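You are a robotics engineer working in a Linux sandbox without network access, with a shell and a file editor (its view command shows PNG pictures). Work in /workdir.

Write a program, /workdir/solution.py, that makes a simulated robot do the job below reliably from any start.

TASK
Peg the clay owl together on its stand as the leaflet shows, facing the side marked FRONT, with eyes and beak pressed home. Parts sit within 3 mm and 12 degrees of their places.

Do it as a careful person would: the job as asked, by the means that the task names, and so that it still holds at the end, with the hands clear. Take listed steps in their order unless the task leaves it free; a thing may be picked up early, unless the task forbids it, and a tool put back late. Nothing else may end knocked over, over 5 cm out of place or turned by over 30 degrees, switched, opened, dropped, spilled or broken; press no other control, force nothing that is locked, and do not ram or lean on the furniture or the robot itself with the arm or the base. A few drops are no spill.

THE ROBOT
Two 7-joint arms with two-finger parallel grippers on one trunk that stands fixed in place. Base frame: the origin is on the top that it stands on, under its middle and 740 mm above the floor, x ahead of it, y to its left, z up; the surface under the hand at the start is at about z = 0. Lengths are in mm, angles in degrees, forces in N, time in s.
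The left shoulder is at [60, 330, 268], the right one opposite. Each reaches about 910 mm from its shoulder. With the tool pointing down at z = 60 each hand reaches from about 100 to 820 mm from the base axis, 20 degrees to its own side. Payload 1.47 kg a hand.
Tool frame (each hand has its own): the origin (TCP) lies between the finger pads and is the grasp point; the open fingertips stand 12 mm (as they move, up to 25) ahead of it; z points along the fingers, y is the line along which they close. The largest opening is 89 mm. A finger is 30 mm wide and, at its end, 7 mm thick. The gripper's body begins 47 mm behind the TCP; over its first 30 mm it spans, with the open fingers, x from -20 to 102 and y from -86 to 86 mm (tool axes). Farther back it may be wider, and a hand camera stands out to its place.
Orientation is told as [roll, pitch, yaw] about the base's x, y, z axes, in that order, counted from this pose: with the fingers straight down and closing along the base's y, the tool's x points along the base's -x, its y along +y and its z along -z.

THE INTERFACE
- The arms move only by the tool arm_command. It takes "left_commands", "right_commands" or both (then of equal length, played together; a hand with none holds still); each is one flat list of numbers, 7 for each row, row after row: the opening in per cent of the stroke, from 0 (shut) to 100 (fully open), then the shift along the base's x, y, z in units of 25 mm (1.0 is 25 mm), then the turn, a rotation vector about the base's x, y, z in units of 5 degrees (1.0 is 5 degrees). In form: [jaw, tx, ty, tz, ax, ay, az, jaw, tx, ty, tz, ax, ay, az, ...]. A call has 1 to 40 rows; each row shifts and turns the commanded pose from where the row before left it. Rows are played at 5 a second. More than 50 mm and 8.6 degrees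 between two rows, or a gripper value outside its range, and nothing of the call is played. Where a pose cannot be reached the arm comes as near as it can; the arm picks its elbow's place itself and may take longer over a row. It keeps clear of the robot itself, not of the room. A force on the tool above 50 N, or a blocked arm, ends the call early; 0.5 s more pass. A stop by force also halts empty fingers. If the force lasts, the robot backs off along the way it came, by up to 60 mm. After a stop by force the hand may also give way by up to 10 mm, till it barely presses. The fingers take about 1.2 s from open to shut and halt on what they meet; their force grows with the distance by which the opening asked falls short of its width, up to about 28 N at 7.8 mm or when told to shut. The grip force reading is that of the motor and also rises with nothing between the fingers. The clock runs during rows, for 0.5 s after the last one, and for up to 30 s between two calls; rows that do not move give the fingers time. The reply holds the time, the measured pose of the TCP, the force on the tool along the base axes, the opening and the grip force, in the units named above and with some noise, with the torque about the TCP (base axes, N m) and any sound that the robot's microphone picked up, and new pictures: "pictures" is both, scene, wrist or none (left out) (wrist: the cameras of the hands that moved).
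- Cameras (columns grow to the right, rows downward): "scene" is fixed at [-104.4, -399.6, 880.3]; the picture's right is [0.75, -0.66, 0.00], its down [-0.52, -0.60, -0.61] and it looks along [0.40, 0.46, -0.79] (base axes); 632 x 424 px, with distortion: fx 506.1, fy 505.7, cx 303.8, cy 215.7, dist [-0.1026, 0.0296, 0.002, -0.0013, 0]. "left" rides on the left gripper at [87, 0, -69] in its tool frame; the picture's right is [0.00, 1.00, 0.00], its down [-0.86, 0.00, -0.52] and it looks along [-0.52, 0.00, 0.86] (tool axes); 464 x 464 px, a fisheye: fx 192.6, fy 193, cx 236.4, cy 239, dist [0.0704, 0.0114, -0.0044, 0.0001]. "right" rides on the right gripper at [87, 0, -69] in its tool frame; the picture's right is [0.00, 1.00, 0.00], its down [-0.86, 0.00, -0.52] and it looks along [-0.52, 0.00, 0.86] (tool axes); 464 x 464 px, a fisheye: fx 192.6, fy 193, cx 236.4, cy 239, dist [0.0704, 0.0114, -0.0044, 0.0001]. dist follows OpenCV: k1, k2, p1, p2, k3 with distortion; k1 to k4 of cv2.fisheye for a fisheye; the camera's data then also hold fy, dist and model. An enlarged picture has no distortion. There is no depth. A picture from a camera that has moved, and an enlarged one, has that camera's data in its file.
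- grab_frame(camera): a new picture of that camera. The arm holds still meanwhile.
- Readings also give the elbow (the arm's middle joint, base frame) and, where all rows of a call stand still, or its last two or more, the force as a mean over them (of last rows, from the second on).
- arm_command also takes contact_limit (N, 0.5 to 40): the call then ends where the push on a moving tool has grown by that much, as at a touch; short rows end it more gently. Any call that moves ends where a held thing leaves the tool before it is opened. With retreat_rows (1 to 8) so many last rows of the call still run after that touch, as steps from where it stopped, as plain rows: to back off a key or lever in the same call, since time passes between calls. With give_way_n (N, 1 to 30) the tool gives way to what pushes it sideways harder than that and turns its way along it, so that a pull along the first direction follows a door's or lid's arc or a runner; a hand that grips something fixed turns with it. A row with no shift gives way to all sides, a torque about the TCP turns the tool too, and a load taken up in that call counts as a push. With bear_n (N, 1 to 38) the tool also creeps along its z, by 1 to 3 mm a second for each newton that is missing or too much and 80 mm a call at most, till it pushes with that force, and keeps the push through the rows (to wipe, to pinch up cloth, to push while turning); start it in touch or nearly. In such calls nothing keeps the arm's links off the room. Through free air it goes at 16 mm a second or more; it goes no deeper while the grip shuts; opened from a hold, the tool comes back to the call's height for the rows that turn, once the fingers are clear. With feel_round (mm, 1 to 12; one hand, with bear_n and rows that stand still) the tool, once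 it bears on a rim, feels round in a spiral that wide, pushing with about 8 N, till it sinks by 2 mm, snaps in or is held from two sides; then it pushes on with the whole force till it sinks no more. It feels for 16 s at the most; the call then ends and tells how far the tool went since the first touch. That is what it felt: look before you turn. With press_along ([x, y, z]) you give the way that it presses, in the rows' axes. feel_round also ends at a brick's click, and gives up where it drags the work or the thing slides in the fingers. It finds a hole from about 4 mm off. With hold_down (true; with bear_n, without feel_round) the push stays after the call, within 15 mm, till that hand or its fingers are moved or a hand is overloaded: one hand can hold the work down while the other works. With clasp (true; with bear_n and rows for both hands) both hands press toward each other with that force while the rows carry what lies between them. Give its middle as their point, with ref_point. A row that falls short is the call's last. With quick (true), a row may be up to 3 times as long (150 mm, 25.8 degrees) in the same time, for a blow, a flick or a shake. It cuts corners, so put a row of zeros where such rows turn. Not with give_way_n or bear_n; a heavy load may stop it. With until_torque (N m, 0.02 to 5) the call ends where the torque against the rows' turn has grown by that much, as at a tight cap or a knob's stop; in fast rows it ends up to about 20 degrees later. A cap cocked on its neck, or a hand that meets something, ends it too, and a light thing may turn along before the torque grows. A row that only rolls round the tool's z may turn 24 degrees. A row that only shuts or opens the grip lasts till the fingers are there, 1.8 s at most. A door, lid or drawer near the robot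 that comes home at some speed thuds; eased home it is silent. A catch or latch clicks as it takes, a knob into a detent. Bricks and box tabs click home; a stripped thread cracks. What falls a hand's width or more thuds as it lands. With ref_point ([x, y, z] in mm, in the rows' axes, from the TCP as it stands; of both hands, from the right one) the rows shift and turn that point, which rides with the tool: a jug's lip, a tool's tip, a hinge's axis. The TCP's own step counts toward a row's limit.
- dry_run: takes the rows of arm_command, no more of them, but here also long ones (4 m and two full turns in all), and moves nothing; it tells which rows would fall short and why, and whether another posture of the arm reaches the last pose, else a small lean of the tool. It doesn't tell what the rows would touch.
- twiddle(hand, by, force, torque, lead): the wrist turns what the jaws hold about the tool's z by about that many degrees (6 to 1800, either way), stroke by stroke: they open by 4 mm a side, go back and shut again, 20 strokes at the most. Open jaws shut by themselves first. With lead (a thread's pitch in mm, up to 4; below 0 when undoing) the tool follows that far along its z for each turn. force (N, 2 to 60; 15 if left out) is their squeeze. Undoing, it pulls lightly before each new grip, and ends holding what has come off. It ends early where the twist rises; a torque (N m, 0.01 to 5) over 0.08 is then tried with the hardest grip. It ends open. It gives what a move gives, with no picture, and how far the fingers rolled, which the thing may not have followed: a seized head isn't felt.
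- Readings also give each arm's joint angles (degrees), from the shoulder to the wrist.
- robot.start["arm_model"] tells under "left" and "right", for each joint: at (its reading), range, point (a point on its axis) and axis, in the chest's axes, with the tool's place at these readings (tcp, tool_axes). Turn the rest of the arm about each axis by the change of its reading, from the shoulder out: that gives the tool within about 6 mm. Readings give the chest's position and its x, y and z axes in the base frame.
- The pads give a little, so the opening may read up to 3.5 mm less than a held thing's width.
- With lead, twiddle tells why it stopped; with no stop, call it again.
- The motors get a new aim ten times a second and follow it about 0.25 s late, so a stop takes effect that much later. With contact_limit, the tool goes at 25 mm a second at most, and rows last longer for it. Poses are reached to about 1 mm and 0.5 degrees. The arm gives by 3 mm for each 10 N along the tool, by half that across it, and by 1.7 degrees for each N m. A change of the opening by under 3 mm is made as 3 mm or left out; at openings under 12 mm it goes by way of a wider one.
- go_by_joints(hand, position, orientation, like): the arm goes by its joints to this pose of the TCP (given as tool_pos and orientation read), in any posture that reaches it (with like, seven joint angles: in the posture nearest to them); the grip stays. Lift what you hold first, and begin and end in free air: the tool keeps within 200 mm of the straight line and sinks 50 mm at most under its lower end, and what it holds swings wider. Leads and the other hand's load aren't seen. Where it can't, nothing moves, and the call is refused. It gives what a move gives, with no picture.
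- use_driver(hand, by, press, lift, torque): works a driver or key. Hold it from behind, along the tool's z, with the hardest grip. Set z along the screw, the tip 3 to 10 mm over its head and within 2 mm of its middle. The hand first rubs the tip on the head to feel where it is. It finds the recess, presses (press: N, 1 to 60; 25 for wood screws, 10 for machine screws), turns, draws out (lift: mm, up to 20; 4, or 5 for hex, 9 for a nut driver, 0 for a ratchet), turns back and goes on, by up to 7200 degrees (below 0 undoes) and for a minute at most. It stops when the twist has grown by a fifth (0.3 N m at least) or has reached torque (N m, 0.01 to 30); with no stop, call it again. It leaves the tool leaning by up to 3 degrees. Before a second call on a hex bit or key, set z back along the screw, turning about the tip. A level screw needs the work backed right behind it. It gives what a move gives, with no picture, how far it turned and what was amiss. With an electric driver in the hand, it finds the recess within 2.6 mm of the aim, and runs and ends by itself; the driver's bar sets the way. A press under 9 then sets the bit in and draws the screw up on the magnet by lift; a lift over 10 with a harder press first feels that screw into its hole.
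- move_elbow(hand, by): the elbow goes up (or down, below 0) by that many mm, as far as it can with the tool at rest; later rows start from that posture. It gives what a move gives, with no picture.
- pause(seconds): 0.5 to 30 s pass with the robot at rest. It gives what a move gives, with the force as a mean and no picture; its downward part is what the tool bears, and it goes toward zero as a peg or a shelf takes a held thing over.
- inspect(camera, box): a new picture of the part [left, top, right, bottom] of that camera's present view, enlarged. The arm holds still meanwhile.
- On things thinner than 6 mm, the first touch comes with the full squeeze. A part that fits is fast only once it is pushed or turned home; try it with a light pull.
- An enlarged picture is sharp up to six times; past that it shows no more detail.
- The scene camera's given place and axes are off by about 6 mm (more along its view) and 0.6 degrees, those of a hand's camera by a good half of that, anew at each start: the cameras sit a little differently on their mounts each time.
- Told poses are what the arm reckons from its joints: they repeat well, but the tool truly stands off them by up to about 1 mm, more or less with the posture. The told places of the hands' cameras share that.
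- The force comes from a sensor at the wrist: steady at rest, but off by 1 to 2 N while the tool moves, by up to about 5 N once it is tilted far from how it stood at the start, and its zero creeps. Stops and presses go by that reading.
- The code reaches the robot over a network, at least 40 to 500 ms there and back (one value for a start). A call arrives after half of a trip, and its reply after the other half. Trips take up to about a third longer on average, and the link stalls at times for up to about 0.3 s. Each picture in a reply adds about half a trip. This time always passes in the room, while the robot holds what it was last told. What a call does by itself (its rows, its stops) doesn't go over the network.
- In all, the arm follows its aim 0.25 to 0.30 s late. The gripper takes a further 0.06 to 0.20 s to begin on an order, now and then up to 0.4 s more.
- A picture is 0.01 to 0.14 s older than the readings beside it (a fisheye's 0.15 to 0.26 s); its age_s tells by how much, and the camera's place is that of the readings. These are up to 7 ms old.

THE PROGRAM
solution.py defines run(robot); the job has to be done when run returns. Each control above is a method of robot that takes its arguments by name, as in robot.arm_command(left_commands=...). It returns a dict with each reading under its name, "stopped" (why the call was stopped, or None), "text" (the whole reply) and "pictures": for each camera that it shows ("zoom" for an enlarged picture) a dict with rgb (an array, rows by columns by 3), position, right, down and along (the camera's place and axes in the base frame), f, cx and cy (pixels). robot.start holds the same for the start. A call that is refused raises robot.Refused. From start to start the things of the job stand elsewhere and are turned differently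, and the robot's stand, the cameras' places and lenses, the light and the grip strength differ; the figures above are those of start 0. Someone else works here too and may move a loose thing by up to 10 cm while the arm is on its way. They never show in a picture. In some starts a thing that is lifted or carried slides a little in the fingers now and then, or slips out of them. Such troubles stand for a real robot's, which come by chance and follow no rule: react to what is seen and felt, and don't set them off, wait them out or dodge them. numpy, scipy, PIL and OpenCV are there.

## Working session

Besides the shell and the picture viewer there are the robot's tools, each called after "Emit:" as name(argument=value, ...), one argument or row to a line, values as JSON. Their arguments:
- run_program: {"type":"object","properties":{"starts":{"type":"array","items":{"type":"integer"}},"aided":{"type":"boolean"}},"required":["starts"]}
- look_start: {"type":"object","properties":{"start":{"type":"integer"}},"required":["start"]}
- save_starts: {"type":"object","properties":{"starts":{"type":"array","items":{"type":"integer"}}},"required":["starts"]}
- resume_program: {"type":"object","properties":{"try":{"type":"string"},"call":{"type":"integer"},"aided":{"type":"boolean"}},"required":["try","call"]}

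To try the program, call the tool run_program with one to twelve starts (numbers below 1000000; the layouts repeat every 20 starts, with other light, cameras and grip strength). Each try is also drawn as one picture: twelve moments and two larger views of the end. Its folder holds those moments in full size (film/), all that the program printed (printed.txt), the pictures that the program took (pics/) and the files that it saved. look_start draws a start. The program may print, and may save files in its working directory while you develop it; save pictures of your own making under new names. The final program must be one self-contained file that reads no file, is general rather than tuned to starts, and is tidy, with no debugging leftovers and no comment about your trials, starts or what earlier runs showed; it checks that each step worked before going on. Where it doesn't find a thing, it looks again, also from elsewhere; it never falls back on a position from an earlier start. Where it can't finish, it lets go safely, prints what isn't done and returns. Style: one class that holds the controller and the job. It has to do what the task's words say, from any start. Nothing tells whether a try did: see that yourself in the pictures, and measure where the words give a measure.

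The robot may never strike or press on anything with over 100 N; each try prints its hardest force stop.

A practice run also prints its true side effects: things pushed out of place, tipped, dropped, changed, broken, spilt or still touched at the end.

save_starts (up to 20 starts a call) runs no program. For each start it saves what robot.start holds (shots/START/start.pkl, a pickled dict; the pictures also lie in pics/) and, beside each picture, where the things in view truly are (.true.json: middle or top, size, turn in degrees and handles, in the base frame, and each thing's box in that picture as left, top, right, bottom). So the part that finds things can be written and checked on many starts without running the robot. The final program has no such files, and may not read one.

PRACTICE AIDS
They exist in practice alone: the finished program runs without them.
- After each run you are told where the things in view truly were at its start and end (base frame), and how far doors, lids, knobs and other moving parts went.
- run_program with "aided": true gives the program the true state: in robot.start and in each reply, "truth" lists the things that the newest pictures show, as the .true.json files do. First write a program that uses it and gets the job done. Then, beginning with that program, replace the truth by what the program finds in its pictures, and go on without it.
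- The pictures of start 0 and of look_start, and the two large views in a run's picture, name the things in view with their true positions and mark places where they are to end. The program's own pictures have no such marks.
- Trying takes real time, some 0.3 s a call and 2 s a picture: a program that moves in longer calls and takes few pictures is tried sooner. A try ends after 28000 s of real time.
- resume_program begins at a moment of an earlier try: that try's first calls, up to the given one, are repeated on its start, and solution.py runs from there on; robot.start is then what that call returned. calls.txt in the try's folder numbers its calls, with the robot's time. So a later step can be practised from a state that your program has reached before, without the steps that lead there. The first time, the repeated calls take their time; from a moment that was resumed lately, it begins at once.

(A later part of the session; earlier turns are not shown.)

```bash
cd /workdir && ls -la . src runs && wc -l src/*
```

```text
.:
total 272
drwxr-xr-x  8 agent agent   4096 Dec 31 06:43 .
drwxr-xr-x 22 root  root    4096 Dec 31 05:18 ..
-rw-r--r--  1 agent agent    580 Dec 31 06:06 build.py
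-rw-r--r--  1 agent agent   1235 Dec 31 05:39 col.py
-rw-r--r--  1 agent agent   5402 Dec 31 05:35 coll.py
-rw-r--r--  1 agent agent   2996 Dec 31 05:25 dev.py
-rw-r--r--  1 agent agent   4038 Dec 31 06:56 devtail.py
-rw-r--r--  1 agent agent   2273 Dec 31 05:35 exp.py
-rw-r--r--  1 agent agent   1723 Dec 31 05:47 fit1.pkl
-rw-r--r--  1 agent agent   1542 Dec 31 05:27 k0.py
-rw-r--r--  1 agent agent   1848 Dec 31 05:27 k1.py
-rw-r--r--  1 agent agent   2810 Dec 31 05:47 mk.py
-rw-r--r--  1 agent agent    564 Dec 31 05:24 mont.py
-rw-r--r--  1 agent agent    906 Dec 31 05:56 mounts.pkl
-rw-r--r--  1 agent agent   5223 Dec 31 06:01 off.py
-rw-r--r--  1 agent agent    995 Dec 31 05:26 ortho.py
drwxr-xr-x  2 agent agent   4096 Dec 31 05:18 pics
drwxr-xr-x 11 agent agent   4096 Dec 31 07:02 runs
drwxr-xr-x 22 agent agent   4096 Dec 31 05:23 shots
-rw-r--r--  1 agent agent   3778 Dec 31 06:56 sim.py
-rw-r--r--  1 agent agent 106088 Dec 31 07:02 solution.py
drwxr-xr-x  2 agent agent   4096 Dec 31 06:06 src
drwxr-xr-x  3 agent agent   4096 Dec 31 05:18 start0
-rw-r--r--  1 agent agent    759 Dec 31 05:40 t1.py
-rw-r--r--  1 agent agent   1681 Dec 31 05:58 t10.py
-rw-r--r--  1 agent agent    712 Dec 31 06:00 t11.py
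-rw-r--r--  1 agent agent   1455 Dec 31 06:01 t12.py
-rw-r--r--  1 agent agent   1348 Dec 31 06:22 t13.py
-rw-r--r--  1 agent agent   1597 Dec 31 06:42 t14.py
-rw-r--r--  1 agent agent    744 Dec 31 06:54 t15.py
-rw-r--r--  1 agent agent   1075 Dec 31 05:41 t2.py
-rw-r--r--  1 agent agent    943 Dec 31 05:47 t3.py
-rw-r--r--  1 agent agent    901 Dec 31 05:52 t4.py
-rw-r--r--  1 agent agent   1072 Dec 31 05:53 t5.py
-rw-r--r--  1 agent agent   1173 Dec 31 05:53 t6.py
-rw-r--r--  1 agent agent   2328 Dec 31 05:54 t7.py
-rw-r--r--  1 agent agent   1232 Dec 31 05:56 t8.py
-rw-r--r--  1 agent agent   1429 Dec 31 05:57 t9.py
drwxr-xr-x  2 agent agent   4096 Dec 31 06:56 v
-rw-r--r--  1 agent agent    278 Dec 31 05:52 wingT.pkl

runs:
total 60
drwxr-xr-x 11 agent agent  4096 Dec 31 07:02 .
drwxr-xr-x  8 agent agent  4096 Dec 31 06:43 ..
drwxr-xr-x  4 agent agent  4096 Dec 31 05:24 002_start0
drwxr-xr-x  4 agent agent  4096 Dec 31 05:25 003_start0
drwxr-xr-x  4 agent agent 12288 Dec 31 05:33 004_start0
drwxr-xr-x  4 agent agent 12288 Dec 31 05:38 005_start1
drwxr-xr-x  5 agent agent  4096 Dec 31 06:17 006_start1
drwxr-xr-x  4 agent agent  4096 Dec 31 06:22 007_start1
drwxr-xr-x  4 agent agent  4096 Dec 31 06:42 008_start1
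drwxr-xr-x  4 agent agent  4096 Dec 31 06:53 009_start1
drwxr-xr-x  4 agent agent  4096 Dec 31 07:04 010_start1

src:
total 124
drwxr-xr-x 2 agent agent  4096 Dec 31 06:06 .
drwxr-xr-x 8 agent agent  4096 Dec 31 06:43 ..
-rw-r--r-- 1 agent agent  4471 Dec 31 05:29 a_geometry.py
-rw-r--r-- 1 agent agent  9000 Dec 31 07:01 b_arm.py
-rw-r--r-- 1 agent agent  6304 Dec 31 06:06 c_solids.py
-rw-r--r-- 1 agent agent  6472 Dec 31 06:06 d_shapes.py
-rw-r--r-- 1 agent agent 11366 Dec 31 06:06 e_vision.py
-rw-r--r-- 1 agent agent 11416 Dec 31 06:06 f_finding.py
-rw-r--r-- 1 agent agent  5980 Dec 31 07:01 g_grasps.py
-rw-r--r-- 1 agent agent 28354 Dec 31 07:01 h_builder.py
-rw-r--r-- 1 agent agent 17257 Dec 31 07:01 i_handling.py
   149 src/a_geometry.py
   197 src/b_arm.py
   136 src/c_solids.py
    84 src/d_shapes.py
   224 src/e_vision.py
   220 src/f_finding.py
   120 src/g_grasps.py
   486 src/h_builder.py
   314 src/i_handling.py
  1930 total
```

```bash
cd /workdir && cat src/a_geometry.py src/b_arm.py src/c_solids.py
```

```text
"""Pegs the clay owl together on its stand.  Lengths are in mm, angles in degrees, forces in N."""
from functools import lru_cache
from itertools import product
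from types import SimpleNamespace as Record

import cv2
import numpy as np
from scipy.spatial import ConvexHull, cKDTree
from scipy.spatial.transform import Rotation

X, Y, Z = np.eye(3)
HANDS = ("left", "right")
OTHER = {"left": "right", "right": "left"}


# ---------------------------------------------------------------- poses and cameras

def norm(v):
    return np.linalg.norm(v, axis=-1)


def unit(v):
    v = np.asarray(v, float)
    return v / (norm(v)[..., None] + 1e-12)


def turn(vector):
    """Rotation matrix of a rotation vector in degrees."""
    return cv2.Rodrigues(np.radians(np.asarray(vector, float)))[0]


def turn_vector(R):
    return Rotation.from_matrix(R).as_rotvec(degrees=True)


def angle_of(R):
    return np.degrees(np.arccos(np.clip((np.trace(R[:3, :3]) - 1) / 2, -1, 1)))


def angle_between(a, b):
    return np.degrees(np.arccos(np.clip((unit(a) * unit(b)).sum(-1), -1, 1)))


def turn_onto(a, b):
    """The least rotation that takes direction a to direction b."""
    axis = np.cross(a, b)
    if norm(axis) < 1e-9:
        axis = np.cross(a, X if abs(unit(a)[0]) < 0.9 else Y)
    return turn(unit(axis) * angle_between(a, b))


def pose(place=(0, 0, 0), R=None):
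    T = np.eye(4)
    T[:3, 3] = place
    if R is not None:
        T[:3, :3] = R
    return T


def spin(vector):
    return pose(R=turn(vector))


def inverse(T):
    return pose(-T[:3, :3].T @ T[:3, 3], T[:3, :3].T)


def apply(T, points):
    return np.asarray(points) @ T[:3, :3].T + T[:3, 3]


def shifted(T, by):
    return pose(T[:3, 3] + by, T[:3, :3])


def between(A, B, share):
    """The pose that lies the given share of the straight way from A to B."""
    R = turn(share * turn_vector(B[:3, :3] @ A[:3, :3].T)) @ A[:3, :3]
    return pose(A[:3, 3] + share * (B[:3, 3] - A[:3, 3]), R)


def apart(A, B):
    """Distance and angle between two poses."""
    return norm(A[:3, 3] - B[:3, 3]), angle_of(A[:3, :3].T @ B[:3, :3])


TOOL_DOWN = np.diag([-1.0, 1.0, -1.0])


def tool_pose(reply, hand):
    R = Rotation.from_euler("xyz", reply[hand + "_orientation"], degrees=True).as_matrix()
    return pose(reply[hand + "_tool_pos"], R @ TOOL_DOWN)


def orientation_of(T):
    return Rotation.from_matrix(T[:3, :3] @ TOOL_DOWN).as_euler("xyz", degrees=True)


def camera_pose(picture):
    axes = np.array([picture["right"], picture["down"], picture["along"]]).T
    return pose(picture["position"], Rotation.from_matrix(axes).as_matrix())


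def lens_of(picture):
    K = np.array([[picture["f"], 0, picture["cx"]],
                  [0, picture.get("fy", picture["f"]), picture["cy"]], [0, 0, 1]], float)
    return Record(K=K, model=picture.get("model"), dist=np.array(picture.get("dist", ()), float))


def to_pixels(lens, points):
    """Pixels of points that are given in the camera's own axes."""
    x, y, z = np.moveaxis(points, -1, 0)
    k = lens.dist
    if lens.model == "fisheye":
        r = np.hypot(x, y) + 1e-9
        t = np.minimum(np.arctan2(r, z), 1.6)
        t2 = t * t
        s = t * (1 + t2 * (k[0] + t2 * (k[1] + t2 * (k[2] + t2 * k[3])))) / r
        a, b = x * s, y * s
    else:
        z = np.maximum(z, 1.0)
        a, b = x / z, y / z
        if lens.model == "radial":
            r2 = np.minimum(a * a + b * b, 4.0)
            s = 1 + r2 * (k[0] + r2 * (k[1] + r2 * k[4]))
            a, b = (a * s + 2 * k[2] * a * b + k[3] * (r2 + 2 * a * a),
                    b * s + k[2] * (r2 + 2 * b * b) + 2 * k[3] * a * b)
    return np.stack([lens.K[0, 0] * a + lens.K[0, 2], lens.K[1, 1] * b + lens.K[1, 2]], -1)


def project(view, points):
    return to_pixels(view.lens, apply(inverse(view.T), points))


def rays(view, pixels):
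    """Directions in the base frame along which the given pixels look."""
    pixels = np.asarray(pixels, float).reshape(-1, 1, 2)
    lens = view.lens
    if lens.model == "fisheye":
        flat = cv2.fisheye.undistortPoints(pixels, lens.K, lens.dist)
    else:
        flat = cv2.undistortPoints(pixels, lens.K, lens.dist if lens.model else None)
    return unit(np.c_[flat[:, 0], np.ones(len(flat))]) @ view.T[:3, :3].T


def at_height(view, pixels, z):
    """The points at height z that the given pixels show."""
    d = rays(view, pixels)
    return view.T[:3, 3] + d * ((z - view.T[2, 3]) / np.minimum(d[:, 2:], -1e-3))


# ---------------------------------------------------------------- the arms

# The right arm with all joints at zero, from its shoulder; the left arm is its mirror image.
SIDE = {"left": -1.0, "right": 1.0}
JOINT_POINTS = np.array([[0, 0, 0], [0, 0, 0], [0, 0, 293], [52.5, 0, 293], [-25, 0, 635.5],
                         [-25, 0, 635.5], [-101, 0, 732.5], [-101, 0, 882.4]])
JOINT_LOW = np.array([-175, -116, -175, -3, -175, -95, -175.0])
JOINT_HIGH = np.array([175, 118, 175, 179, 175, 178, 175.0])
TOOL_AT_ZERO = np.diag([-1.0, -1.0, 1.0])
LINK_SHAPES = {  # link: (radius, centre line)
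    0: (48, [(0, 0, -250), (0, 0, -100)]),
    1: (47, [(0, 0, -60), (0, -8, 5), (0, 45, 0)]),
    2: (46, [(0, 85, -3), (0, 85, 100), (0, 0, 115), (0, 0, 170)]),
    3: (44, [(0, 0, 215), (0, 0, 265), (52.5, 5, 293), (52.5, -40, 293)]),
    4: (42, [(52.5, -78, 293), (-22, -80, 385), (-25, 3, 390), (-25, 0, 440)]),
    5: (38, [(-25, 0, 480), (-25, 0, 510), (-25, -68, 565), (-25, -70, 638)]),
    6: (41, [(-25, -30, 635), (-25, 10, 633), (-101, 0, 628), (-101, 0, 720)]),
}
SELF_GAPS = [(8, (0, 2), 42), (8, (3, 5), 30), (6, (0, 2), 30), (5, (0, 2), 22)]  # closer, the arm swerves of itself


def beads(line, spacing):
    """Points along a line of straight pieces."""
    line = np.array(line, float)
    out = [line[:1]]
    for a, b in zip(line, line[1:]):
        out.append(np.linspace(a, b, int(np.ceil(norm(b - a) / spacing)) + 1)[1:])
    return np.concatenate(out)


ARM_BALLS = np.array([[link, *(p - JOINT_POINTS[max(link - 1, 0)]), radius]
                      for link, (radius, line) in LINK_SHAPES.items() for p in beads(line, 48)])
BALL_LINK = ARM_BALLS[:, 0].astype(int)


def shoulder(hand):
    return np.array([60, -330 * SIDE[hand], 268])


def axis_turns(axis, angles):
    """Rotation matrices about y (axis 1) or z (axis 2), for an array of angles in radians."""
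    c, s = np.cos(angles), np.sin(angles)
    i, j = (2, 0) if axis == 1 else (0, 1)
    R = np.zeros(np.shape(angles) + (3, 3))
    R[..., axis, axis] = 1
    R[..., i, i] = R[..., j, j] = c
    R[..., i, j], R[..., j, i] = -s, s
    return R


def link_frames(hand, joints):
    """Rotations and origins of the base, the seven links and the tool, for N postures."""
    q = np.radians(np.atleast_2d(joints))
    R = np.zeros((len(q), 9, 3, 3))
    p = np.zeros((len(q), 9, 3))
    R[:, 0], p[:, :2] = np.eye(3), shoulder(hand)
    for i in range(7):
        R[:, i + 1] = R[:, i] @ (axis_turns(1, q[:, i]) if i % 2 else axis_turns(2, SIDE[hand] * q[:, i]))
        p[:, i + 2] = p[:, i + 1] + R[:, i + 1] @ (JOINT_POINTS[i + 1] - JOINT_POINTS[i])
    R[:, 8] = R[:, 7] @ TOOL_AT_ZERO
    return R, p


def tool_of(hand, joints):
    """The tool's pose for each of an array of postures."""
    R, p = link_frames(hand, np.reshape(joints, (-1, 7)))
    T = np.tile(np.eye(4), (len(R), 1, 1))
    T[:, :3, :3], T[:, :3, 3] = R[:, 8], p[:, 8]
    return T.reshape(np.shape(joints)[:-1] + (4, 4))


def postures(hand, poses, step=12.0, spare=12.0, sag=60.0):
    """Joint angles that put the tool at any of some poses, and at which; in closed form for each angle of joint 7."""
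    poses = np.reshape(poses, (-1, 4, 4))
    which, branch, q7 = (a.ravel() for a in np.meshgrid(np.arange(len(poses)), [1.0, -1.0],
                                                        np.radians(np.arange(-162.0, 163, step))))
    R7 = poses[which, :3, :3] @ TOOL_AT_ZERO
    R6 = R7 @ axis_turns(2, -q7)
    wrist = poses[which, :3, 3] - R7 @ (JOINT_POINTS[7] - JOINT_POINTS[6]) - R6 @ (JOINT_POINTS[6] - JOINT_POINTS[5])
    s = np.einsum("nij,ni->nj", R6, shoulder(hand) - wrist)
    upper, fore = JOINT_POINTS[3], JOINT_POINTS[4] - JOINT_POINTS[3]
    with np.errstate(invalid="ignore", divide="ignore"):
        bend = np.arccos((norm(s) ** 2 - upper @ upper - fore @ fore) / (2 * norm(upper) * norm(fore)))
        q4 = bend + np.arctan2(upper[0], upper[2]) - np.arctan2(fore[0], fore[2])
        t = -(axis_turns(1, -q4) @ upper + fore)
        q6 = branch * np.arccos(t[:, 2] / np.hypot(s[:, 0], s[:, 2])) - np.arctan2(s[:, 0], s[:, 2])
        u = np.einsum("nij,nj->ni", axis_turns(1, q6), s)
        q5 = np.arctan2(t[:, 1], t[:, 0]) - np.arctan2(u[:, 1], u[:, 0])
        R3 = R6 @ axis_turns(1, -q6) @ axis_turns(2, -q5) @ axis_turns(1, -q4)
        q2 = np.arccos(np.clip(R3[:, 2, 2], -1, 1))
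        q1 = np.arctan2(R3[:, 1, 2], R3[:, 0, 2])
        q3 = np.arctan2(R3[:, 2, 1], -R3[:, 2, 0])
    q = np.r_[np.c_[q1, q2, q3, q4, q5, q6, q7], np.c_[q1 + np.pi, -q2, q3 + np.pi, q4, q5, q6, q7]]
    real = np.isfinite(q).all(1)
    q, which = np.degrees(q[real]), np.tile(which, 2)[real]
    q[:, ::2] *= SIDE[hand]
    middle = (JOINT_LOW + JOINT_HIGH) / 2
    q = (q - middle + 180) % 360 - 180 + middle
    within = joint_room(q) > spare
    within[within] = elbow_sag(hand, q[within]) < sag
    return q[within], which[within]


def joint_room(joints):
    return np.minimum(joints - JOINT_LOW, JOINT_HIGH - joints).min(-1)


def jacobians(hand, R, p):
    axes = np.stack([R[:, i + 1, :, 1] if i % 2 else SIDE[hand] * R[:, i + 1, :, 2] for i in range(7)], 1)
    return np.concatenate([np.cross(axes, p[:, 8:] - p[:, 1:8]) / 300, axes], -1).transpose(0, 2, 1)


def agility(hand, joints):
    """How far postures are from a singular one."""
    J = jacobians(hand, *link_frames(hand, joints))
    return np.sqrt(np.abs(np.linalg.eigvalsh(J @ J.transpose(0, 2, 1))[:, 0]))


def elbow_sag(hand, joints):
    """By what angle the elbow has swung from its highest place, about the line from shoulder to wrist."""
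    elbow, wrist = np.moveaxis(link_frames(hand, joints)[1][:, 4:6] - shoulder(hand), 1, 0)
    return angle_between(np.cross(wrist, elbow), np.cross(wrist, Z))


def follow(hand, joints, way):
    """The postures that N given ones pass through as the tool follows a list of close poses."""
    q = np.array(np.atleast_2d(joints), float)
    out = []
    for T in way:
        for _ in range(2):
            R, p = link_frames(hand, q)
            J = jacobians(hand, R, p)
            D = T[..., :3, :3] @ R[:, 8].transpose(0, 2, 1)
            D = (D - D.transpose(0, 2, 1)) / 2
            miss = np.c_[(T[..., :3, 3] - p[:, 8]) / 300, D[:, 2, 1], D[:, 0, 2], D[:, 1, 0]]
            Jt = J.transpose(0, 2, 1)
            q = q + np.degrees((Jt @ np.linalg.solve(J @ Jt + 1e-5 * np.eye(6), miss[..., None]))[..., 0])
        out.append(q)
    return np.array(out)


def straight(A, B, step=15.0, angle=5.0):
    """Close poses on the straight way from A to B, without A."""
    distance, turned = apart(A, B)
    count = int(max(1, np.ceil(distance / step), np.ceil(turned / angle)))
    return [between(A, B, (i + 1) / count) for i in range(count)]


def sweep(hand, start, end):
    """The tool's way, in steps that fit a row, as all joints turn evenly from one posture to another."""
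    way = tool_of(hand, np.linspace(start, end, 21))
    steps = np.array([apart(A, B) for A, B in zip(way, way[1:])]) / (42, 7.5)
    return tool_of(hand, np.linspace(start, end, int(20 * steps.max()) + 3))[1:]


def knuckle(opening):
    """Where a finger's outer hinge lies (y, z in the tool's axes) at this opening."""
    y = opening / 2 + 26.0
    return y, np.sqrt(55.0 ** 2 - (y - 35.0) ** 2) - 90.8


def hand_balls(opening):
    """A rough hull of the gripper and its camera, as balls in the tool's axes."""
    y, z = knuckle(opening)
    half = [(0, 14, -125, 42), (0, 20, -95, 38), (0, 25, -68, 30), (0, y - 4, z, 22),
            (0, y - 18, z + 24, 20), (7, y - 22, z + 51, 12), (-7, y - 22, z + 51, 12)]
    camera = [(50, 0, -112, 20), (70, 0, -95, 20), (92, 0, -78, 26)]
    return np.array(half + [(a, -b, c, r) for a, b, c, r in half] + camera, float)


def arm_balls(hand, joints, on_tool):
    """Centres (N, balls, 3), radii and links of the balls that cover an arm and what rides on its tool."""
    R, p = link_frames(hand, joints)
    links = np.r_[BALL_LINK, np.full(len(on_tool), 8)]
    local = np.r_[ARM_BALLS[:, 1:4] * [1, SIDE[hand], 1], on_tool[:, :3]]
    return p[:, links] + np.einsum("nbij,bj->nbi", R[:, links], local), np.r_[ARM_BALLS[:, 4], on_tool[:, 3]], links


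def box(T, low, high):
    """An obstacle that spans low to high in the axes T."""
    low, high = np.array(low, float), np.array(high, float)
    T, half = T @ pose((low + high) / 2), np.abs(high - low) / 2
    return Record(into=inverse(T), half=half, top=T[2, 3] + np.abs(T[2, :3]) @ half)


def box_distance(block, points):
    d = np.abs(apply(block.into, points)) - block.half
    return norm(np.maximum(d, 0)) + np.minimum(d.max(-1), 0)


def ball_gap(centres, radii, others, other_radii):
    """The least gap between two sets of balls, for each of N postures."""
    square = ((centres ** 2).sum(-1)[..., None] + (others ** 2).sum(-1)[..., None, :]
              - 2 * centres @ np.swapaxes(others, -1, -2))
    return (np.sqrt(np.maximum(square, 0)) - radii[:, None] - other_radii).min((-1, -2))


# ---------------------------------------------------------------- shapes

def all_round(count):
    """Directions spread evenly over the sphere."""
    i = np.arange(count) + 0.5
    z, a = 1 - 2 * i / count, np.pi * (1 + 5 ** 0.5) * i
    return np.c_[np.sqrt(1 - z * z) * np.cos(a), np.sqrt(1 - z * z) * np.sin(a), z]


def lump(centre, radii, powers=(2, 2), turned=(0, 0, 0), floor=None, count=900):
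    """Points on a superellipsoid, cut flat below z = floor."""
    d = all_round(count)
    a = np.abs(d)
    size = ((a[:, 0] ** powers[0] + a[:, 1] ** powers[0]) ** (powers[1] / powers[0]) + a[:, 2] ** powers[1])
    points = (d / size[:, None] ** (1 / powers[1]) * radii) @ turn(turned).T + centre
    return points if floor is None else cut(points, -Z, -floor)


def cut(points, normal, offset):
    """The corners of the points' hull, less what lies beyond a plane."""
    faces = ConvexHull(points).simplices
    edges = np.sort(np.r_[faces[:, :2], faces[:, 1:], faces[:, ::2]], 1)
    over = points @ normal - offset
    i, j = np.unique(edges[over[edges[:, 0]] * over[edges[:, 1]] < 0], axis=0).T
    return np.r_[points[over <= 0], points[i] + (points[j] - points[i]) * (over[i] / (over[i] - over[j]))[:, None]]


def oblong(length, width, z=0.0):
    return np.array([[a * length / 2, b * width / 2, z] for a, b in ((1, 1), (-1, 1), (-1, -1), (1, -1))])


def ring(radius, z=0.0, count=32):
    a = np.arange(count) * 2 * np.pi / count
    return np.c_[radius * np.cos(a), radius * np.sin(a), np.full(count, z)]


def stack(section, *sizes):
    return np.concatenate([section(*size) for size in sizes])


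def corners(low, high):
    return np.array(list(product(*zip(low, high))), float)


def piece(points, colour):
    """A convex piece of one colour, with planes that bound it."""
    if len(points) <= 32:
        planes = np.unique(ConvexHull(points).equations.round(4), axis=0)
    else:
        normals = np.r_[all_round(110), np.eye(3), -np.eye(3), ring(1, 0, 16)]
        planes = np.c_[normals, -(points @ normals.T).max(0)]
    middle = (points.min(0) + points.max(0)) / 2
    return Record(points=points, colour=colour, planes=planes, middle=middle, half=np.ptp(points, axis=0) / 2,
                  reach=norm(points - middle).max())


def mark(T, rim):
    """A dark opening or spot, lying in the x-y plane of T."""
    return Record(points=apply(T, rim), colour="dark", normal=T[:3, 2], middle=T[:3, 3])


def piece_distance(part, points):
    return (points @ part.planes[:, :3].T + part.planes[:, 3]).max(-1)


def ray_span(part, eye, points, grown=0.0):
    """Where the rays from the eye enter a piece, as a share of the way to each point (inf: they miss it)."""
    start = part.planes[:, :3] @ eye + part.planes[:, 3] - grown
    rate = (points - eye) @ part.planes[:, :3].T + 1e-12
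    cross = -start / rate
    enter = np.where(rate < 0, cross, 0).max(1)
    return np.where(enter < np.where(rate > 0, cross, np.inf).min(1), enter, np.inf)


ARM_PIECE = [piece(48 * all_round(20), "white")]


@lru_cache(None)
def hand_pieces(opening):
    """The gripper and its cameras in the tool's axes; the first two pieces are the pads."""
    y, z = knuckle(opening)
    swing = pose((0, 35, -90.8), turn(X * (40.15 - np.degrees(np.arctan2(y - 35, z + 90.8)))))

    def slab(width, outline):
        return np.array([[x, *p] for x in (-width / 2, width / 2) for p in outline], float)

    pad = np.array([[s * x, b, c] for s in (-1, 1) for b in (-26, -19.5) for x, c in ((15.2, 22), (15.2, 58.5), (13, 60.8))])
    finger = [pad + (0, y, z),
              slab(15, [(-20, 22), (-14, 22), (-20, 53), (-14, 53)]) + (0, y, z),
              slab(19, [(-21, 22), (-13, 22), (6, 2), (3, -6), (-5, -4), (-21, 12)]) + (0, y, z),
              slab(29, [(14, -77), (26, -80), (y - 22, z + 19), (y - 8, z + 13), (y - 13, z + 23)]),
              apply(swing, slab(13, [(0, 0), (10, -8), (52, 14), (51, 24), (40, 47), (30, 44)]))]
    body = np.r_[ring(40, -150, 12), stack(oblong, (62, 50, -105), (44, 96, -105), (42, 102, -60), (32, 90, -47.5))]
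    lens = pose((87, 0, -69), turn(Y * -31))
    strut = slab(13, [(28, -122), (28, -107), (85, -73), (85, -88)])[:, [1, 0, 2]]
    return ([piece(p * [1, side, 1], "black") for p in finger for side in (1, -1)]
            + [piece(body, "white"), piece(corners((-55, -16, -116), (-29, 16, -79)), "black"),
               piece(apply(lens, corners((-13, -13, -25), (13, 13, 2))), "camera"), piece(strut, "camera")])


def robot_solids(reply, hands=HANDS):
    """Arms and hands as they stand, to tell what they hide."""
    out = []
    for hand in hands:
        centres, _, _ = arm_balls(hand, reply[hand + "_joint angles"], np.zeros((0, 4)))
        out += [(pose(centre), ARM_PIECE) for centre in centres[0]]
        out.append((tool_pose(reply, hand), hand_pieces(round(reply[hand + "_width"]))))
    return out


def surface(points, spacing):
    """Points about so far apart all over the hull of the given ones."""
    out = [points]
    for a, b, c in points[ConvexHull(points).simplices]:
        n = int(max(norm(b - a), norm(c - a)) / spacing) + 1
        if n > 1:
            i, j = np.triu_indices(n + 1)
            out.append(a + np.outer(i / n, b - a) + np.outer(1 - j / n, c - a))
    out = np.concatenate(out)
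    return out[np.unique((out / spacing).round(), axis=0, return_index=True)[1]]


def solid(pieces, marks=(), twins=1, grips=(), rests=(0,), lays=()):
    """A thing's shape; twins is how often it looks the same in a turn about its z (0: always)."""
    points = np.concatenate([p.points for p in pieces])
    middle = (points.min(0) + points.max(0)) / 2
    main = pieces[0]
    clay = np.concatenate([p.points for p in pieces if p.colour == main.colour])
    return Record(pieces=pieces, marks=list(marks), twins=twins, grips=grips, rests=rests, lays=lays,
                  area=ConvexHull(clay).area / 3.3,
                  core=0.3 * main.middle + 0.7 * main.points[(main.points @ all_round(20).T).argmax(0)],
                  middle=middle, reach=norm(points - middle).max(), colour=main.colour,
                  hull=points[np.unique((points @ all_round(600).T).argmax(0))], silhouettes=None,
                  skin=np.concatenate([surface(p.points, 1.5) for p in pieces]) if grips else None)
```

```bash
cd /workdir && cat src/d_shapes.py src/e_vision.py
```

```text
def level(x, y, z, yaw=0.0):
    return pose((x, y, z), turn(Z * yaw))


def both_sides(points, colour):
    return [piece(points, colour), piece(points * [-1, 1, 1], colour)]


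# A pegged part has its origin at the root of its peg, which points along -z and is widest along x.
# Body, head and stand have theirs at the foot of their axis, and their front toward -x.
FOOT_SEATS = [level(-35, 16 * s, 36.6, -90 - 20 * s) for s in (1, -1)]
TAIL_SEAT = level(34, 0, 36.6, 90)
WING_SEATS = [level(0, 14.5, 56, 180), level(0, -14.5, 56)]
EYE_SEATS = [pose((-19, 11.8 * s, 24.5), turn(-90 * Y)) for s in (1, -1)]
BEAK_SEAT = pose((-19, 0, 9.5), turn(-90 * Y))
TUFT_SEATS = [level(0, 13.5 * s, 40, 90) for s in (1, -1)]
SLOT, BORE = oblong(8.4, 3.4), oblong(8.6, 8.6)
PEG = piece(stack(oblong, (8, 3, 2), (8, 3, -9.85), (5, 1, -12)), "wood")
PIN = piece(stack(ring, (2, 2), (2, -9.15), (0.8, -12)), "wood")
BREAST_DOTS = np.array([(-25.6, y, z) for z, row in ((18.3, [0]), (26.1, [-5.2, 5.2]), (34.5, [-10.5, 0, 10.5]),
                                                     (43, [-5.1, 5.1])) for y in row])

# grips: (middle, closing axis, dislike).  rests: turns about x in which a part lies on the table.
# lays: (turn about x in which it may be let go, turn in which it then lies).
SHAPES = {
    "foot": solid([piece(lump((0, 0.9, 3.9), (8.95, 11.1, 9.1), (2.64, 2.5), floor=0), "orange"),
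                   piece(lump((0, -9.2, 2.9), (3.6, 7.65, 4.8), floor=0, count=300), "orange"),
                   *both_sides(lump((5.9, -9.3, 2.9), (3.6, 7.65, 4.8), turned=Z * 17.5, floor=0, count=300), "orange"),
                   PEG],
                  grips=[((0, 0, 4), X, 0)], rests=[39, 155, 168], lays=[(39, 39), (52, 39), (64, 39)]),
    "tail": solid([piece(lump((0, 0, 13.15), (6.8, 5.9, 18.6), (2, 2.22), floor=0), "brown"),
                   *both_sides(lump((7.57, 0, 13.1), (6.8, 5.9, 18.6), (2, 2.22), Y * 16.75, 0), "brown"), PEG],
                  twins=2, grips=[((0, 0, 22), X, 0), ((0, 0, 14), Y, 0)], rests=[92], lays=[(92, 92)]),
    "wing": solid([piece(cut(lump((0, -16.55, -14.9), (17.5, 6.8, 22.6), (2.2, 2.2)), Y, -13.1), "brown"),
                   piece(lump((0, -7.6, 3), (11.5, 12.4, 6.05), (2.6, 2.8), floor=0), "brown"),
                   piece(cut(lump((0, -16.55, -32.4), (5.3, 4.1, 14.5), count=300), Y, -13.1), "brown"),
                   *both_sides(cut(lump((8.3, -16.55, -28.5), (5.3, 4.1, 14.5), turned=Y * 1.5, count=300), Y, -13.1),
                               "brown"), PEG],
                  grips=[((0, -7.6, 3), X, 0), ((0, -16.55, -15), X, 0), ((0, -18, -22), Y, 3), ((0, -8, 4.5), Z, 6)],
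                  rests=[-65.5, 90], lays=[(-65.5, -65.5)]),
    "tuft": solid([piece(lump((0, 0, 1.9), (7.8, 6.2, 19.1), (1.8, 1.8), floor=0), "brown"), PEG],
                  twins=2, grips=[((0, 0, 3), X, 0), ((0, 0, 3), Y, 0)], rests=[95], lays=[(95, 95)]),
    "beak": solid([piece(stack(ring, (6.8, 0), (6.45, 8.7), (0.85, 18.8)), "orange"), PIN],
                  twins=0, grips=[((0, 0, 5), X, 0)], rests=[0, 63, 92, 119], lays=[(92, 92)]),
    "eye": solid([piece(stack(ring, (10.5, 0), (10.55, 8.1), (7.9, 10.2)), "grey"), PIN],
                 [mark(level(0, 0, 10.1), ring(4.8))],
                 twins=0, grips=[((0, 0, 4.5), X, 0)], rests=[0, 53, 90, 180], lays=[(53, 53), (80, 90)]),
    "body": solid([piece(cut(lump((0, 0, 28), (25.05, 27.05, 34), (2.7, 2.7), floor=0, count=1500), Z, 55.9), "grey"),
                   piece(stack(ring, (9.5, 50), (9.5, 65.5)), "grey")],
                  [mark(level(0, 0, 65.5), BORE), mark(spin(X * 180), BORE)] + [mark(seat, SLOT) for seat in WING_SEATS],
                  grips=[((0, 0, 29), X, 1), ((0, 0, 29), Y, 0)], rests=[0, 90, -90], lays=[(0, 0)]),
    "head": solid([piece(cut(cut(lump((0, 0, 20.5), (24, 28, 23.4), (3, 3), floor=0, count=1500), Z, 39.95), -X, 19),
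                         "grey")],
                  [mark(spin(X * 180), BORE)] + [mark(seat, SLOT) for seat in TUFT_SEATS]
                  + [mark(seat, ring(2.3)) for seat in EYE_SEATS + [BEAK_SEAT]],
                  grips=[((0, 0, 20.5), Y, 0), ((2.5, 0, 20.5), X, 0)], rests=[0, 90, -90, 180], lays=[(0, 0)]),
    "stand": solid([piece(stack(oblong, (150, 150, 0), (150, 150, 17.8), (146.5, 146.5, 20)), "grey"),
                    piece(stack(oblong, (8.05, 8.05, 25), (8.05, 8.05, 116.2), (2.95, 2.95, 121.2)), "grey"),
                    piece(cut(lump((0, 0, 28), (62, 62, 10), (2.5, 3)), Z, 36.6), None),
                    piece(corners((-12, -97, 0), (12, 97, 3.5)), None),
                    piece(corners((-5, -92, 0), (5, 92, 7.5)), None)],
                   [mark(seat, SLOT) for seat in FOOT_SEATS + [TAIL_SEAT]]),
    "low block": solid([piece(corners((-47.5, -100, 0), (47.5, 100, 22)), "wood")], twins=2),
    "tall block": solid([piece(corners((-37.5, -50, 0), (37.5, 50, 4)), "wood"),
                         piece(corners((-4.7, -50, 0), (19.3, 50, 54)), "wood")],
                        [mark(level(2.8, y, 54, 90), SLOT) for y in (-28, 28)]),
    "leaflet": solid([piece(apply(pose((0, 0, 2), turn(Y * 28)), corners((0, -210, 0), (4, 210, 298))), "grey"),
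                      piece(np.r_[corners((6, -210, 0), (193, 210, 3)), corners((140, -208, 255), (143, 208, 257))], None)]),
}
TRUNK = solid([piece(stack(ring, (51, 0), (51, 60)), None), piece(corners((-38, -36, 60), (38, 36, 90)), None),
               piece(corners((-115, -29, 86), (75, 29, 114)), None),
               piece(np.r_[ring(18, 110, 12) + (-6, 0, 0), ring(18, 900, 12) + (-200, 0, 0)], None)]
              + [piece(stack(ring, (radius, 0), (radius, top)) + (60, y, 0), None)
                 for y in (-330, 330) for radius, top in ((66, 22), (50, 200))])
TRUNK_BOXES = [box(np.eye(4), (-115, -45, 0), (62, 45, 114)), box(np.eye(4), (0, -29, 86), (75, 29, 114)),
               box(pose((-6, 0, 110), turn(-Y * 13.8)), (-20, -20, 0), (20, 20, 900))]

# The leaflet's order.  Each part slides so far along its seat's z onto the thing that carries it.
STEPS = [Record(kind=kind, carrier=carrier, seat=seat, slide=slide) for kind, carrier, seats, slide in (
    ("foot", "stand", FOOT_SEATS, 12), ("tail", "stand", [TAIL_SEAT], 12), ("body", "stand", [level(0, 0, 36.6)], 84.6),
    ("wing", "body", WING_SEATS, 12), ("head", "stand", [level(0, 0, 102.1)], 19.1), ("eye", "head", EYE_SEATS, 12),
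    ("beak", "head", [BEAK_SEAT], 12), ("tuft", "head", TUFT_SEATS, 12)) for seat in seats]


# ---------------------------------------------------------------- seeing

TABLE_TINT = np.array([-0.27, -0.11])  # log of red and of blue over green, where the grey clay has none


def ramp(value, low, high):
    return np.clip((value - low) / (high - low), 0, 1)


def tints(rgb):
    logs = np.log(rgb + 4.0)
    return logs[..., 0] - logs[..., 1], logs[..., 2] - logs[..., 1], rgb[..., 1]


def white_balance(rgb):
    """Gains that give the green top, which fills much of a first picture, its proper colour."""
    red, blue, light = tints(cv2.blur(np.float32(rgb), (5, 5)))
    lit = (light > 40) & (blue < 0.02)
    top = lit & (red < np.percentile(red[lit], 15) + 0.08)
    return np.exp([TABLE_TINT[0] - np.median(red[top]), 0, TABLE_TINT[1] - np.median(blue[top])]) * 110 / np.median(light[top])


def likeness(rgb, colour):
    """How well white-balanced pixels match a named colour, from 0 to 1."""
    red, blue, light = tints(rgb)
    if colour == "green":
        return ramp(red, -0.09, -0.17) * ramp(blue, 0.14, 0.06)
    if colour == "brown":
        return ramp(red, 0.22, 0.34) * ramp(blue + red, -0.25, -0.1)
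    if colour == "orange":
        return ramp(red, 0.24, 0.38) * ramp(blue + red, 0.0, -0.12)
    if colour == "red":
        return ramp(red, 0.22, 0.34)
    if colour == "wood":
        return ramp(red, -0.08, -0.01) * ramp(red, 0.32, 0.22) * ramp(blue, -0.03, -0.11)
    if colour == "grey":
        return ramp(red, -0.15, -0.08) * ramp(red, 0.2, 0.12) * ramp(blue, -0.2, -0.1) * ramp(light, 20, 36)
    return ramp(light, 62, 42) * ramp(np.abs(red), 0.2, 0.12)


def sample(image, pixels):
    pixels = np.asarray(pixels, np.float32)
    return cv2.remap(image, pixels[..., 0], pixels[..., 1], cv2.INTER_LINEAR, borderMode=cv2.BORDER_REPLICATE)


def rim_points(points, pixels, spacing):
    """Evenly spaced points on the outline of a convex piece, and their outward normals in the picture."""
    hull = cv2.convexHull(pixels.astype(np.float32), returnPoints=False)[:, 0]
    after = np.roll(hull, -1)
    sides = pixels[after] - pixels[hull]
    ends = np.cumsum(norm(sides))
    count = int(np.clip(ends[-1] / spacing, 10, 160))
    along = (np.arange(count) + 0.5) * ends[-1] / count
    i = np.searchsorted(ends, along)
    share = ((ends[i] - along) / (norm(sides[i]) + 1e-9))[:, None]
    return share * points[hull[i]] + (1 - share) * points[after[i]], unit(sides[i][:, ::-1] * [1, -1])


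def hidden(eye, points, solids, grown=0.4, slack=1.0):
    """Which points the solids, a list of (pose, pieces), hide from the eye."""
    out = np.zeros(len(points), bool)
    length = norm(points - eye)
    for T, pieces in solids:
        into = inverse(T)
        start, ends = apply(into, eye), apply(into, points)
        ways = (ends - start) / length[:, None]
        for part in pieces:
            to = part.middle - start
            if part.colour == "camera" and norm(to) < 70:
                continue
            along = np.clip(ways @ to, 0, length)
            near = ~out & (to @ to - along * (2 * (ways @ to) - along) < (part.reach + grown) ** 2)
            if near.any():
                out[near] = ray_span(part, start, ends[near], grown) < 1 - slack / length[near]
    return out


def outline(shape, T, view, solids=(), spacing=5.0):
    """The visible edge points of a shape at T, in its own axes, with their normals and colours."""
    into = inverse(view.T) @ T
    eye = inverse(into)[:3, 3]
    found = [(np.zeros((0, shape.pieces[0].points.shape[1])), np.zeros((0, 2)), np.zeros(0, "U6"))]
    for part in shape.pieces + shape.marks:
        if part.colour is None or part.colour == "dark" and unit(eye - part.middle) @ part.normal < 0.2:
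            continue
        pixels = to_pixels(view.lens, apply(into, part.points[:, :3]))
        points, normals = rim_points(part.points, pixels, spacing / (2 if part.colour in ("dark", "wood") else 1))
        keep = np.ones(len(points), bool)
        for other in shape.pieces:
            if part.colour == "dark":
                lifted = points[:, :3] + part.normal * 1.5
                if piece_distance(other, part.middle) > 0.5:
                    keep &= ray_span(other, eye, lifted, 1.0) > 1
            elif other is not part:
                keep &= ray_span(other, eye, points[:, :3]) > (1e6 if other.colour == part.colour else 1)
        found.append((points[keep], normals[keep], np.full(keep.sum(), part.colour, "U6")))
    points, normals, colours = map(np.concatenate, zip(*found))
    pixels = to_pixels(view.lens, apply(into, points[:, :3]))
    keep = ((pixels > 4) & (pixels < np.array(view.rgb.shape[1::-1]) - 5)).all(1)
    keep[keep] = ~hidden(view.T[:3, 3], apply(T, points[keep, :3]), solids)
    return points[keep], normals[keep], colours[keep]


def find_edges(view, pixels, normals, colours, reach):
    """How far along each normal the edge lies in the picture, and how sure that is."""
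    steps = np.arange(-reach - 4, reach + 5)
    lines = pixels[:, None] + steps[:, None] * normals[:, None]
    beside = (normals[:, ::-1] * [1, -1])[:, None]
    profile = sum(sample(view.rgb, lines + k * beside) for k in (-1, 0, 1)) / 3
    wide = (profile[:, :-1] + profile[:, 1:]) / 2
    inner, outer = wide[:, :-7], wide[:, 7:]
    slope = norm(profile[:, 2:] - profile[:, :-2])
    peak = slope[:, 3:-3]
    score = np.zeros_like(peak)
    for colour in set(colours):
        k = colours == colour
        if colour == "dark":
            score[k] = ramp(np.log((outer[k, :, 1] + 8) / (profile[k, 2:-6, 1] + 8)), 0.15, 0.6)
        else:
            score[k] = likeness(inner[k], colour) * (1 - 0.7 * likeness(outer[k], colour))
    score *= (peak >= slope[:, 2:-4]) & (peak >= slope[:, 4:-2])
    score *= ramp(peak, 5, 20) * np.sqrt(peak / (peak.max(1, keepdims=True) + 1e-6))
    best = (score * np.exp(-0.7 * (steps[4:-4] / reach) ** 2)).argmax(1)
    rows = np.arange(len(best))
    a, b, c = (slope[rows, best + k] for k in (2, 3, 4))
    return steps[best + 4] + np.clip((c - a) / (4 * b - 2 * a - 2 * c + 1e-6), -0.5, 0.5), score[rows, best]


def pixel_pull(view, points, normals):
    """Pixels of points in a view without distortion, and how each moves along its normal as its point moves."""
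    local = apply(inverse(view.T), points)
    a = np.c_[normals, -(normals * local[:, :2]).sum(1) / local[:, 2]] * (view.lens.K[0, 0] / local[:, 2:])
    return to_pixels(view.lens, local), a @ view.T[:3, :3].T


SIGHTS = all_round(300)
ATTITUDES = np.array([turn_onto(d, Z) for d in all_round(70)])
ATTITUDES = (axis_turns(2, np.radians(np.arange(0, 360, 24)))[:, None] @ ATTITUDES).reshape(-1, 3, 3)


def silhouettes(shape, count=28):
    """For each of SIGHTS, points and normals of the outline of a shape's clay, in its own axes."""
    clay = [p.points for p in shape.pieces if p.colour != "wood"]
    every = np.concatenate(clay)
    out = []
    for sight in SIGHTS:
        axes = turn_onto(Z, sight)[:, :2]
        scale = 90 / shape.reach
        image = np.zeros((200, 200), np.uint8)
        for points in clay:
            flat = (points - shape.middle) @ axes * scale + 100
            cv2.fillConvexPoly(image, cv2.convexHull(flat.round().astype(np.int32)), 1)
        line = max(cv2.findContours(image, cv2.RETR_EXTERNAL, cv2.CHAIN_APPROX_NONE)[0], key=len)[:, 0]
        i = np.arange(count) * len(line) // count
        normals = unit((line[(i + 4) % len(line)] - line[i - 4])[:, ::-1] * [-1, 1])
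        flat = (line[i] - 100) / scale
        depth = ((every - shape.middle) @ sight)[cKDTree((every - shape.middle) @ axes).query(flat)[1]]
        out.append([flat @ axes.T + depth[:, None] * sight, normals @ axes.T])
    return np.array(out, np.float32)


def edge_map(view, colour, solids=()):
    """Per pixel: signed distance to the rim of what has this colour, its direction, and whether bare table shows."""
    smooth = cv2.GaussianBlur(view.rgb, (0, 0), 1.0)
    alike = [(T, pieces) for T, pieces in solids if pieces[0].colour == colour]
    mask = ((likeness(smooth, colour) > 0.5) & ~covered(view, alike, 0.3)).astype(np.uint8)
    if colour == "grey":
        mask = cv2.morphologyEx(mask, cv2.MORPH_OPEN, np.ones((5, 5), np.uint8))
        cv2.drawContours(mask, cv2.findContours(mask, cv2.RETR_EXTERNAL, cv2.CHAIN_APPROX_SIMPLE)[0], -1, 1, -1)
        mask &= likeness(smooth, "green") < 0.5
    distance = (np.minimum(cv2.distanceTransform(1 - mask, cv2.DIST_L2, 5), 500)
                - np.minimum(cv2.distanceTransform(mask, cv2.DIST_L2, 5), 500))
    slope = unit(np.dstack(np.gradient(cv2.GaussianBlur(distance, (0, 0), 2.0))[::-1]))
    return np.dstack([distance, slope, likeness(smooth, "green")]).astype(np.float32)


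def likely_poses(shape, views, maps, middles, attitudes, keep=6):
    """Fits many first guesses to the coloured patches in the views; gives the best distinct poses."""
    if shape.silhouettes is None:
        shape.silhouettes = silhouettes(shape)
    R, t = np.float32(attitudes), np.float32(middles)
    for soft, share in ((6, 1), (5, 1), (4, 0.5), (3, 1), (3, 0.5), (2, 1), (1.5, 0.5), (1, 1), (1, 1), (1, 1)):
        H = np.tile(np.diag([0.3] * 3 + [0.004 * shape.reach ** 2 * 20] * 3), (len(R), 1, 1))
        G, cost = np.zeros((len(R), 6, 1)), np.zeros(len(R))
        for view, edges in zip(views, maps):
            eye = view.T[:3, 3]
            which = (np.einsum("nij,ni->nj", R, eye - t) @ SIGHTS.T).argmax(1)
            arms, normals = np.moveaxis(shape.silhouettes[which] @ R.transpose(0, 2, 1)[:, None], 1, 0)
            seen = sample(edges, project(view, arms + t[:, None]))
            miss = seen[..., 0] * (((t - eye) @ view.T[:3, 2]) / view.lens.K[0, 0])[:, None]
            agree = ramp((seen[..., 1:3] * unit(normals @ view.T[:3, :2])).sum(-1), 0.3, 0.8)
            bare = seen[..., 3] * (miss > 0)
            cost += (np.minimum(np.abs(miss) + 1.5 * (1 - agree), 1.5) + bare * np.minimum(miss, 4)).mean(1)
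            weight = agree * (1 / (1 + (miss / soft) ** 2) + 0.5 * bare / (1 + np.abs(miss) / soft))
            J = np.concatenate([normals, np.cross(arms, normals)], -1)
            Jt = (J * weight[..., None]).transpose(0, 2, 1)
            H += Jt @ J
            G -= Jt @ miss[..., None]
        step = np.linalg.solve(H, G)[..., 0]
        order = np.argsort(cost)[:max(int(share * len(R)), min(len(R), 60))]
        R = np.float32(Rotation.from_rotvec(step[order, 3:]).as_matrix() @ R[order])
        t, cost = np.float32(t + step[:, :3])[order], cost[order] / len(views)
    best = []
    for Rk, tk, ck in zip(Rotation.from_matrix(R).as_matrix(), t, cost):
        T = pose(tk - Rk @ shape.middle, Rk)
        if ck < cost[0] + 0.35 and all(differ(shape, T, B) > 4 for _, B in best):
            best.append((ck, T))
        if len(best) == keep:
            break
    return best


def nearest_twin(shape, T, to):
    """Of the poses that look the same as T, the one that is turned most like another."""
    if shape.twins == 0:
        return pose(T[:3, 3], turn_onto(to[:3, 2], T[:3, 2]) @ to[:3, :3])
    return min((T @ spin(Z * 360 * k / shape.twins) for k in range(shape.twins)), key=lambda A: apart(A, to)[1])


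def differ(shape, A, B):
    """How far, at the most, a shape's points lie apart in two poses."""
    return norm(apply(nearest_twin(shape, A, B), shape.hull) - apply(B, shape.hull)).max()
```

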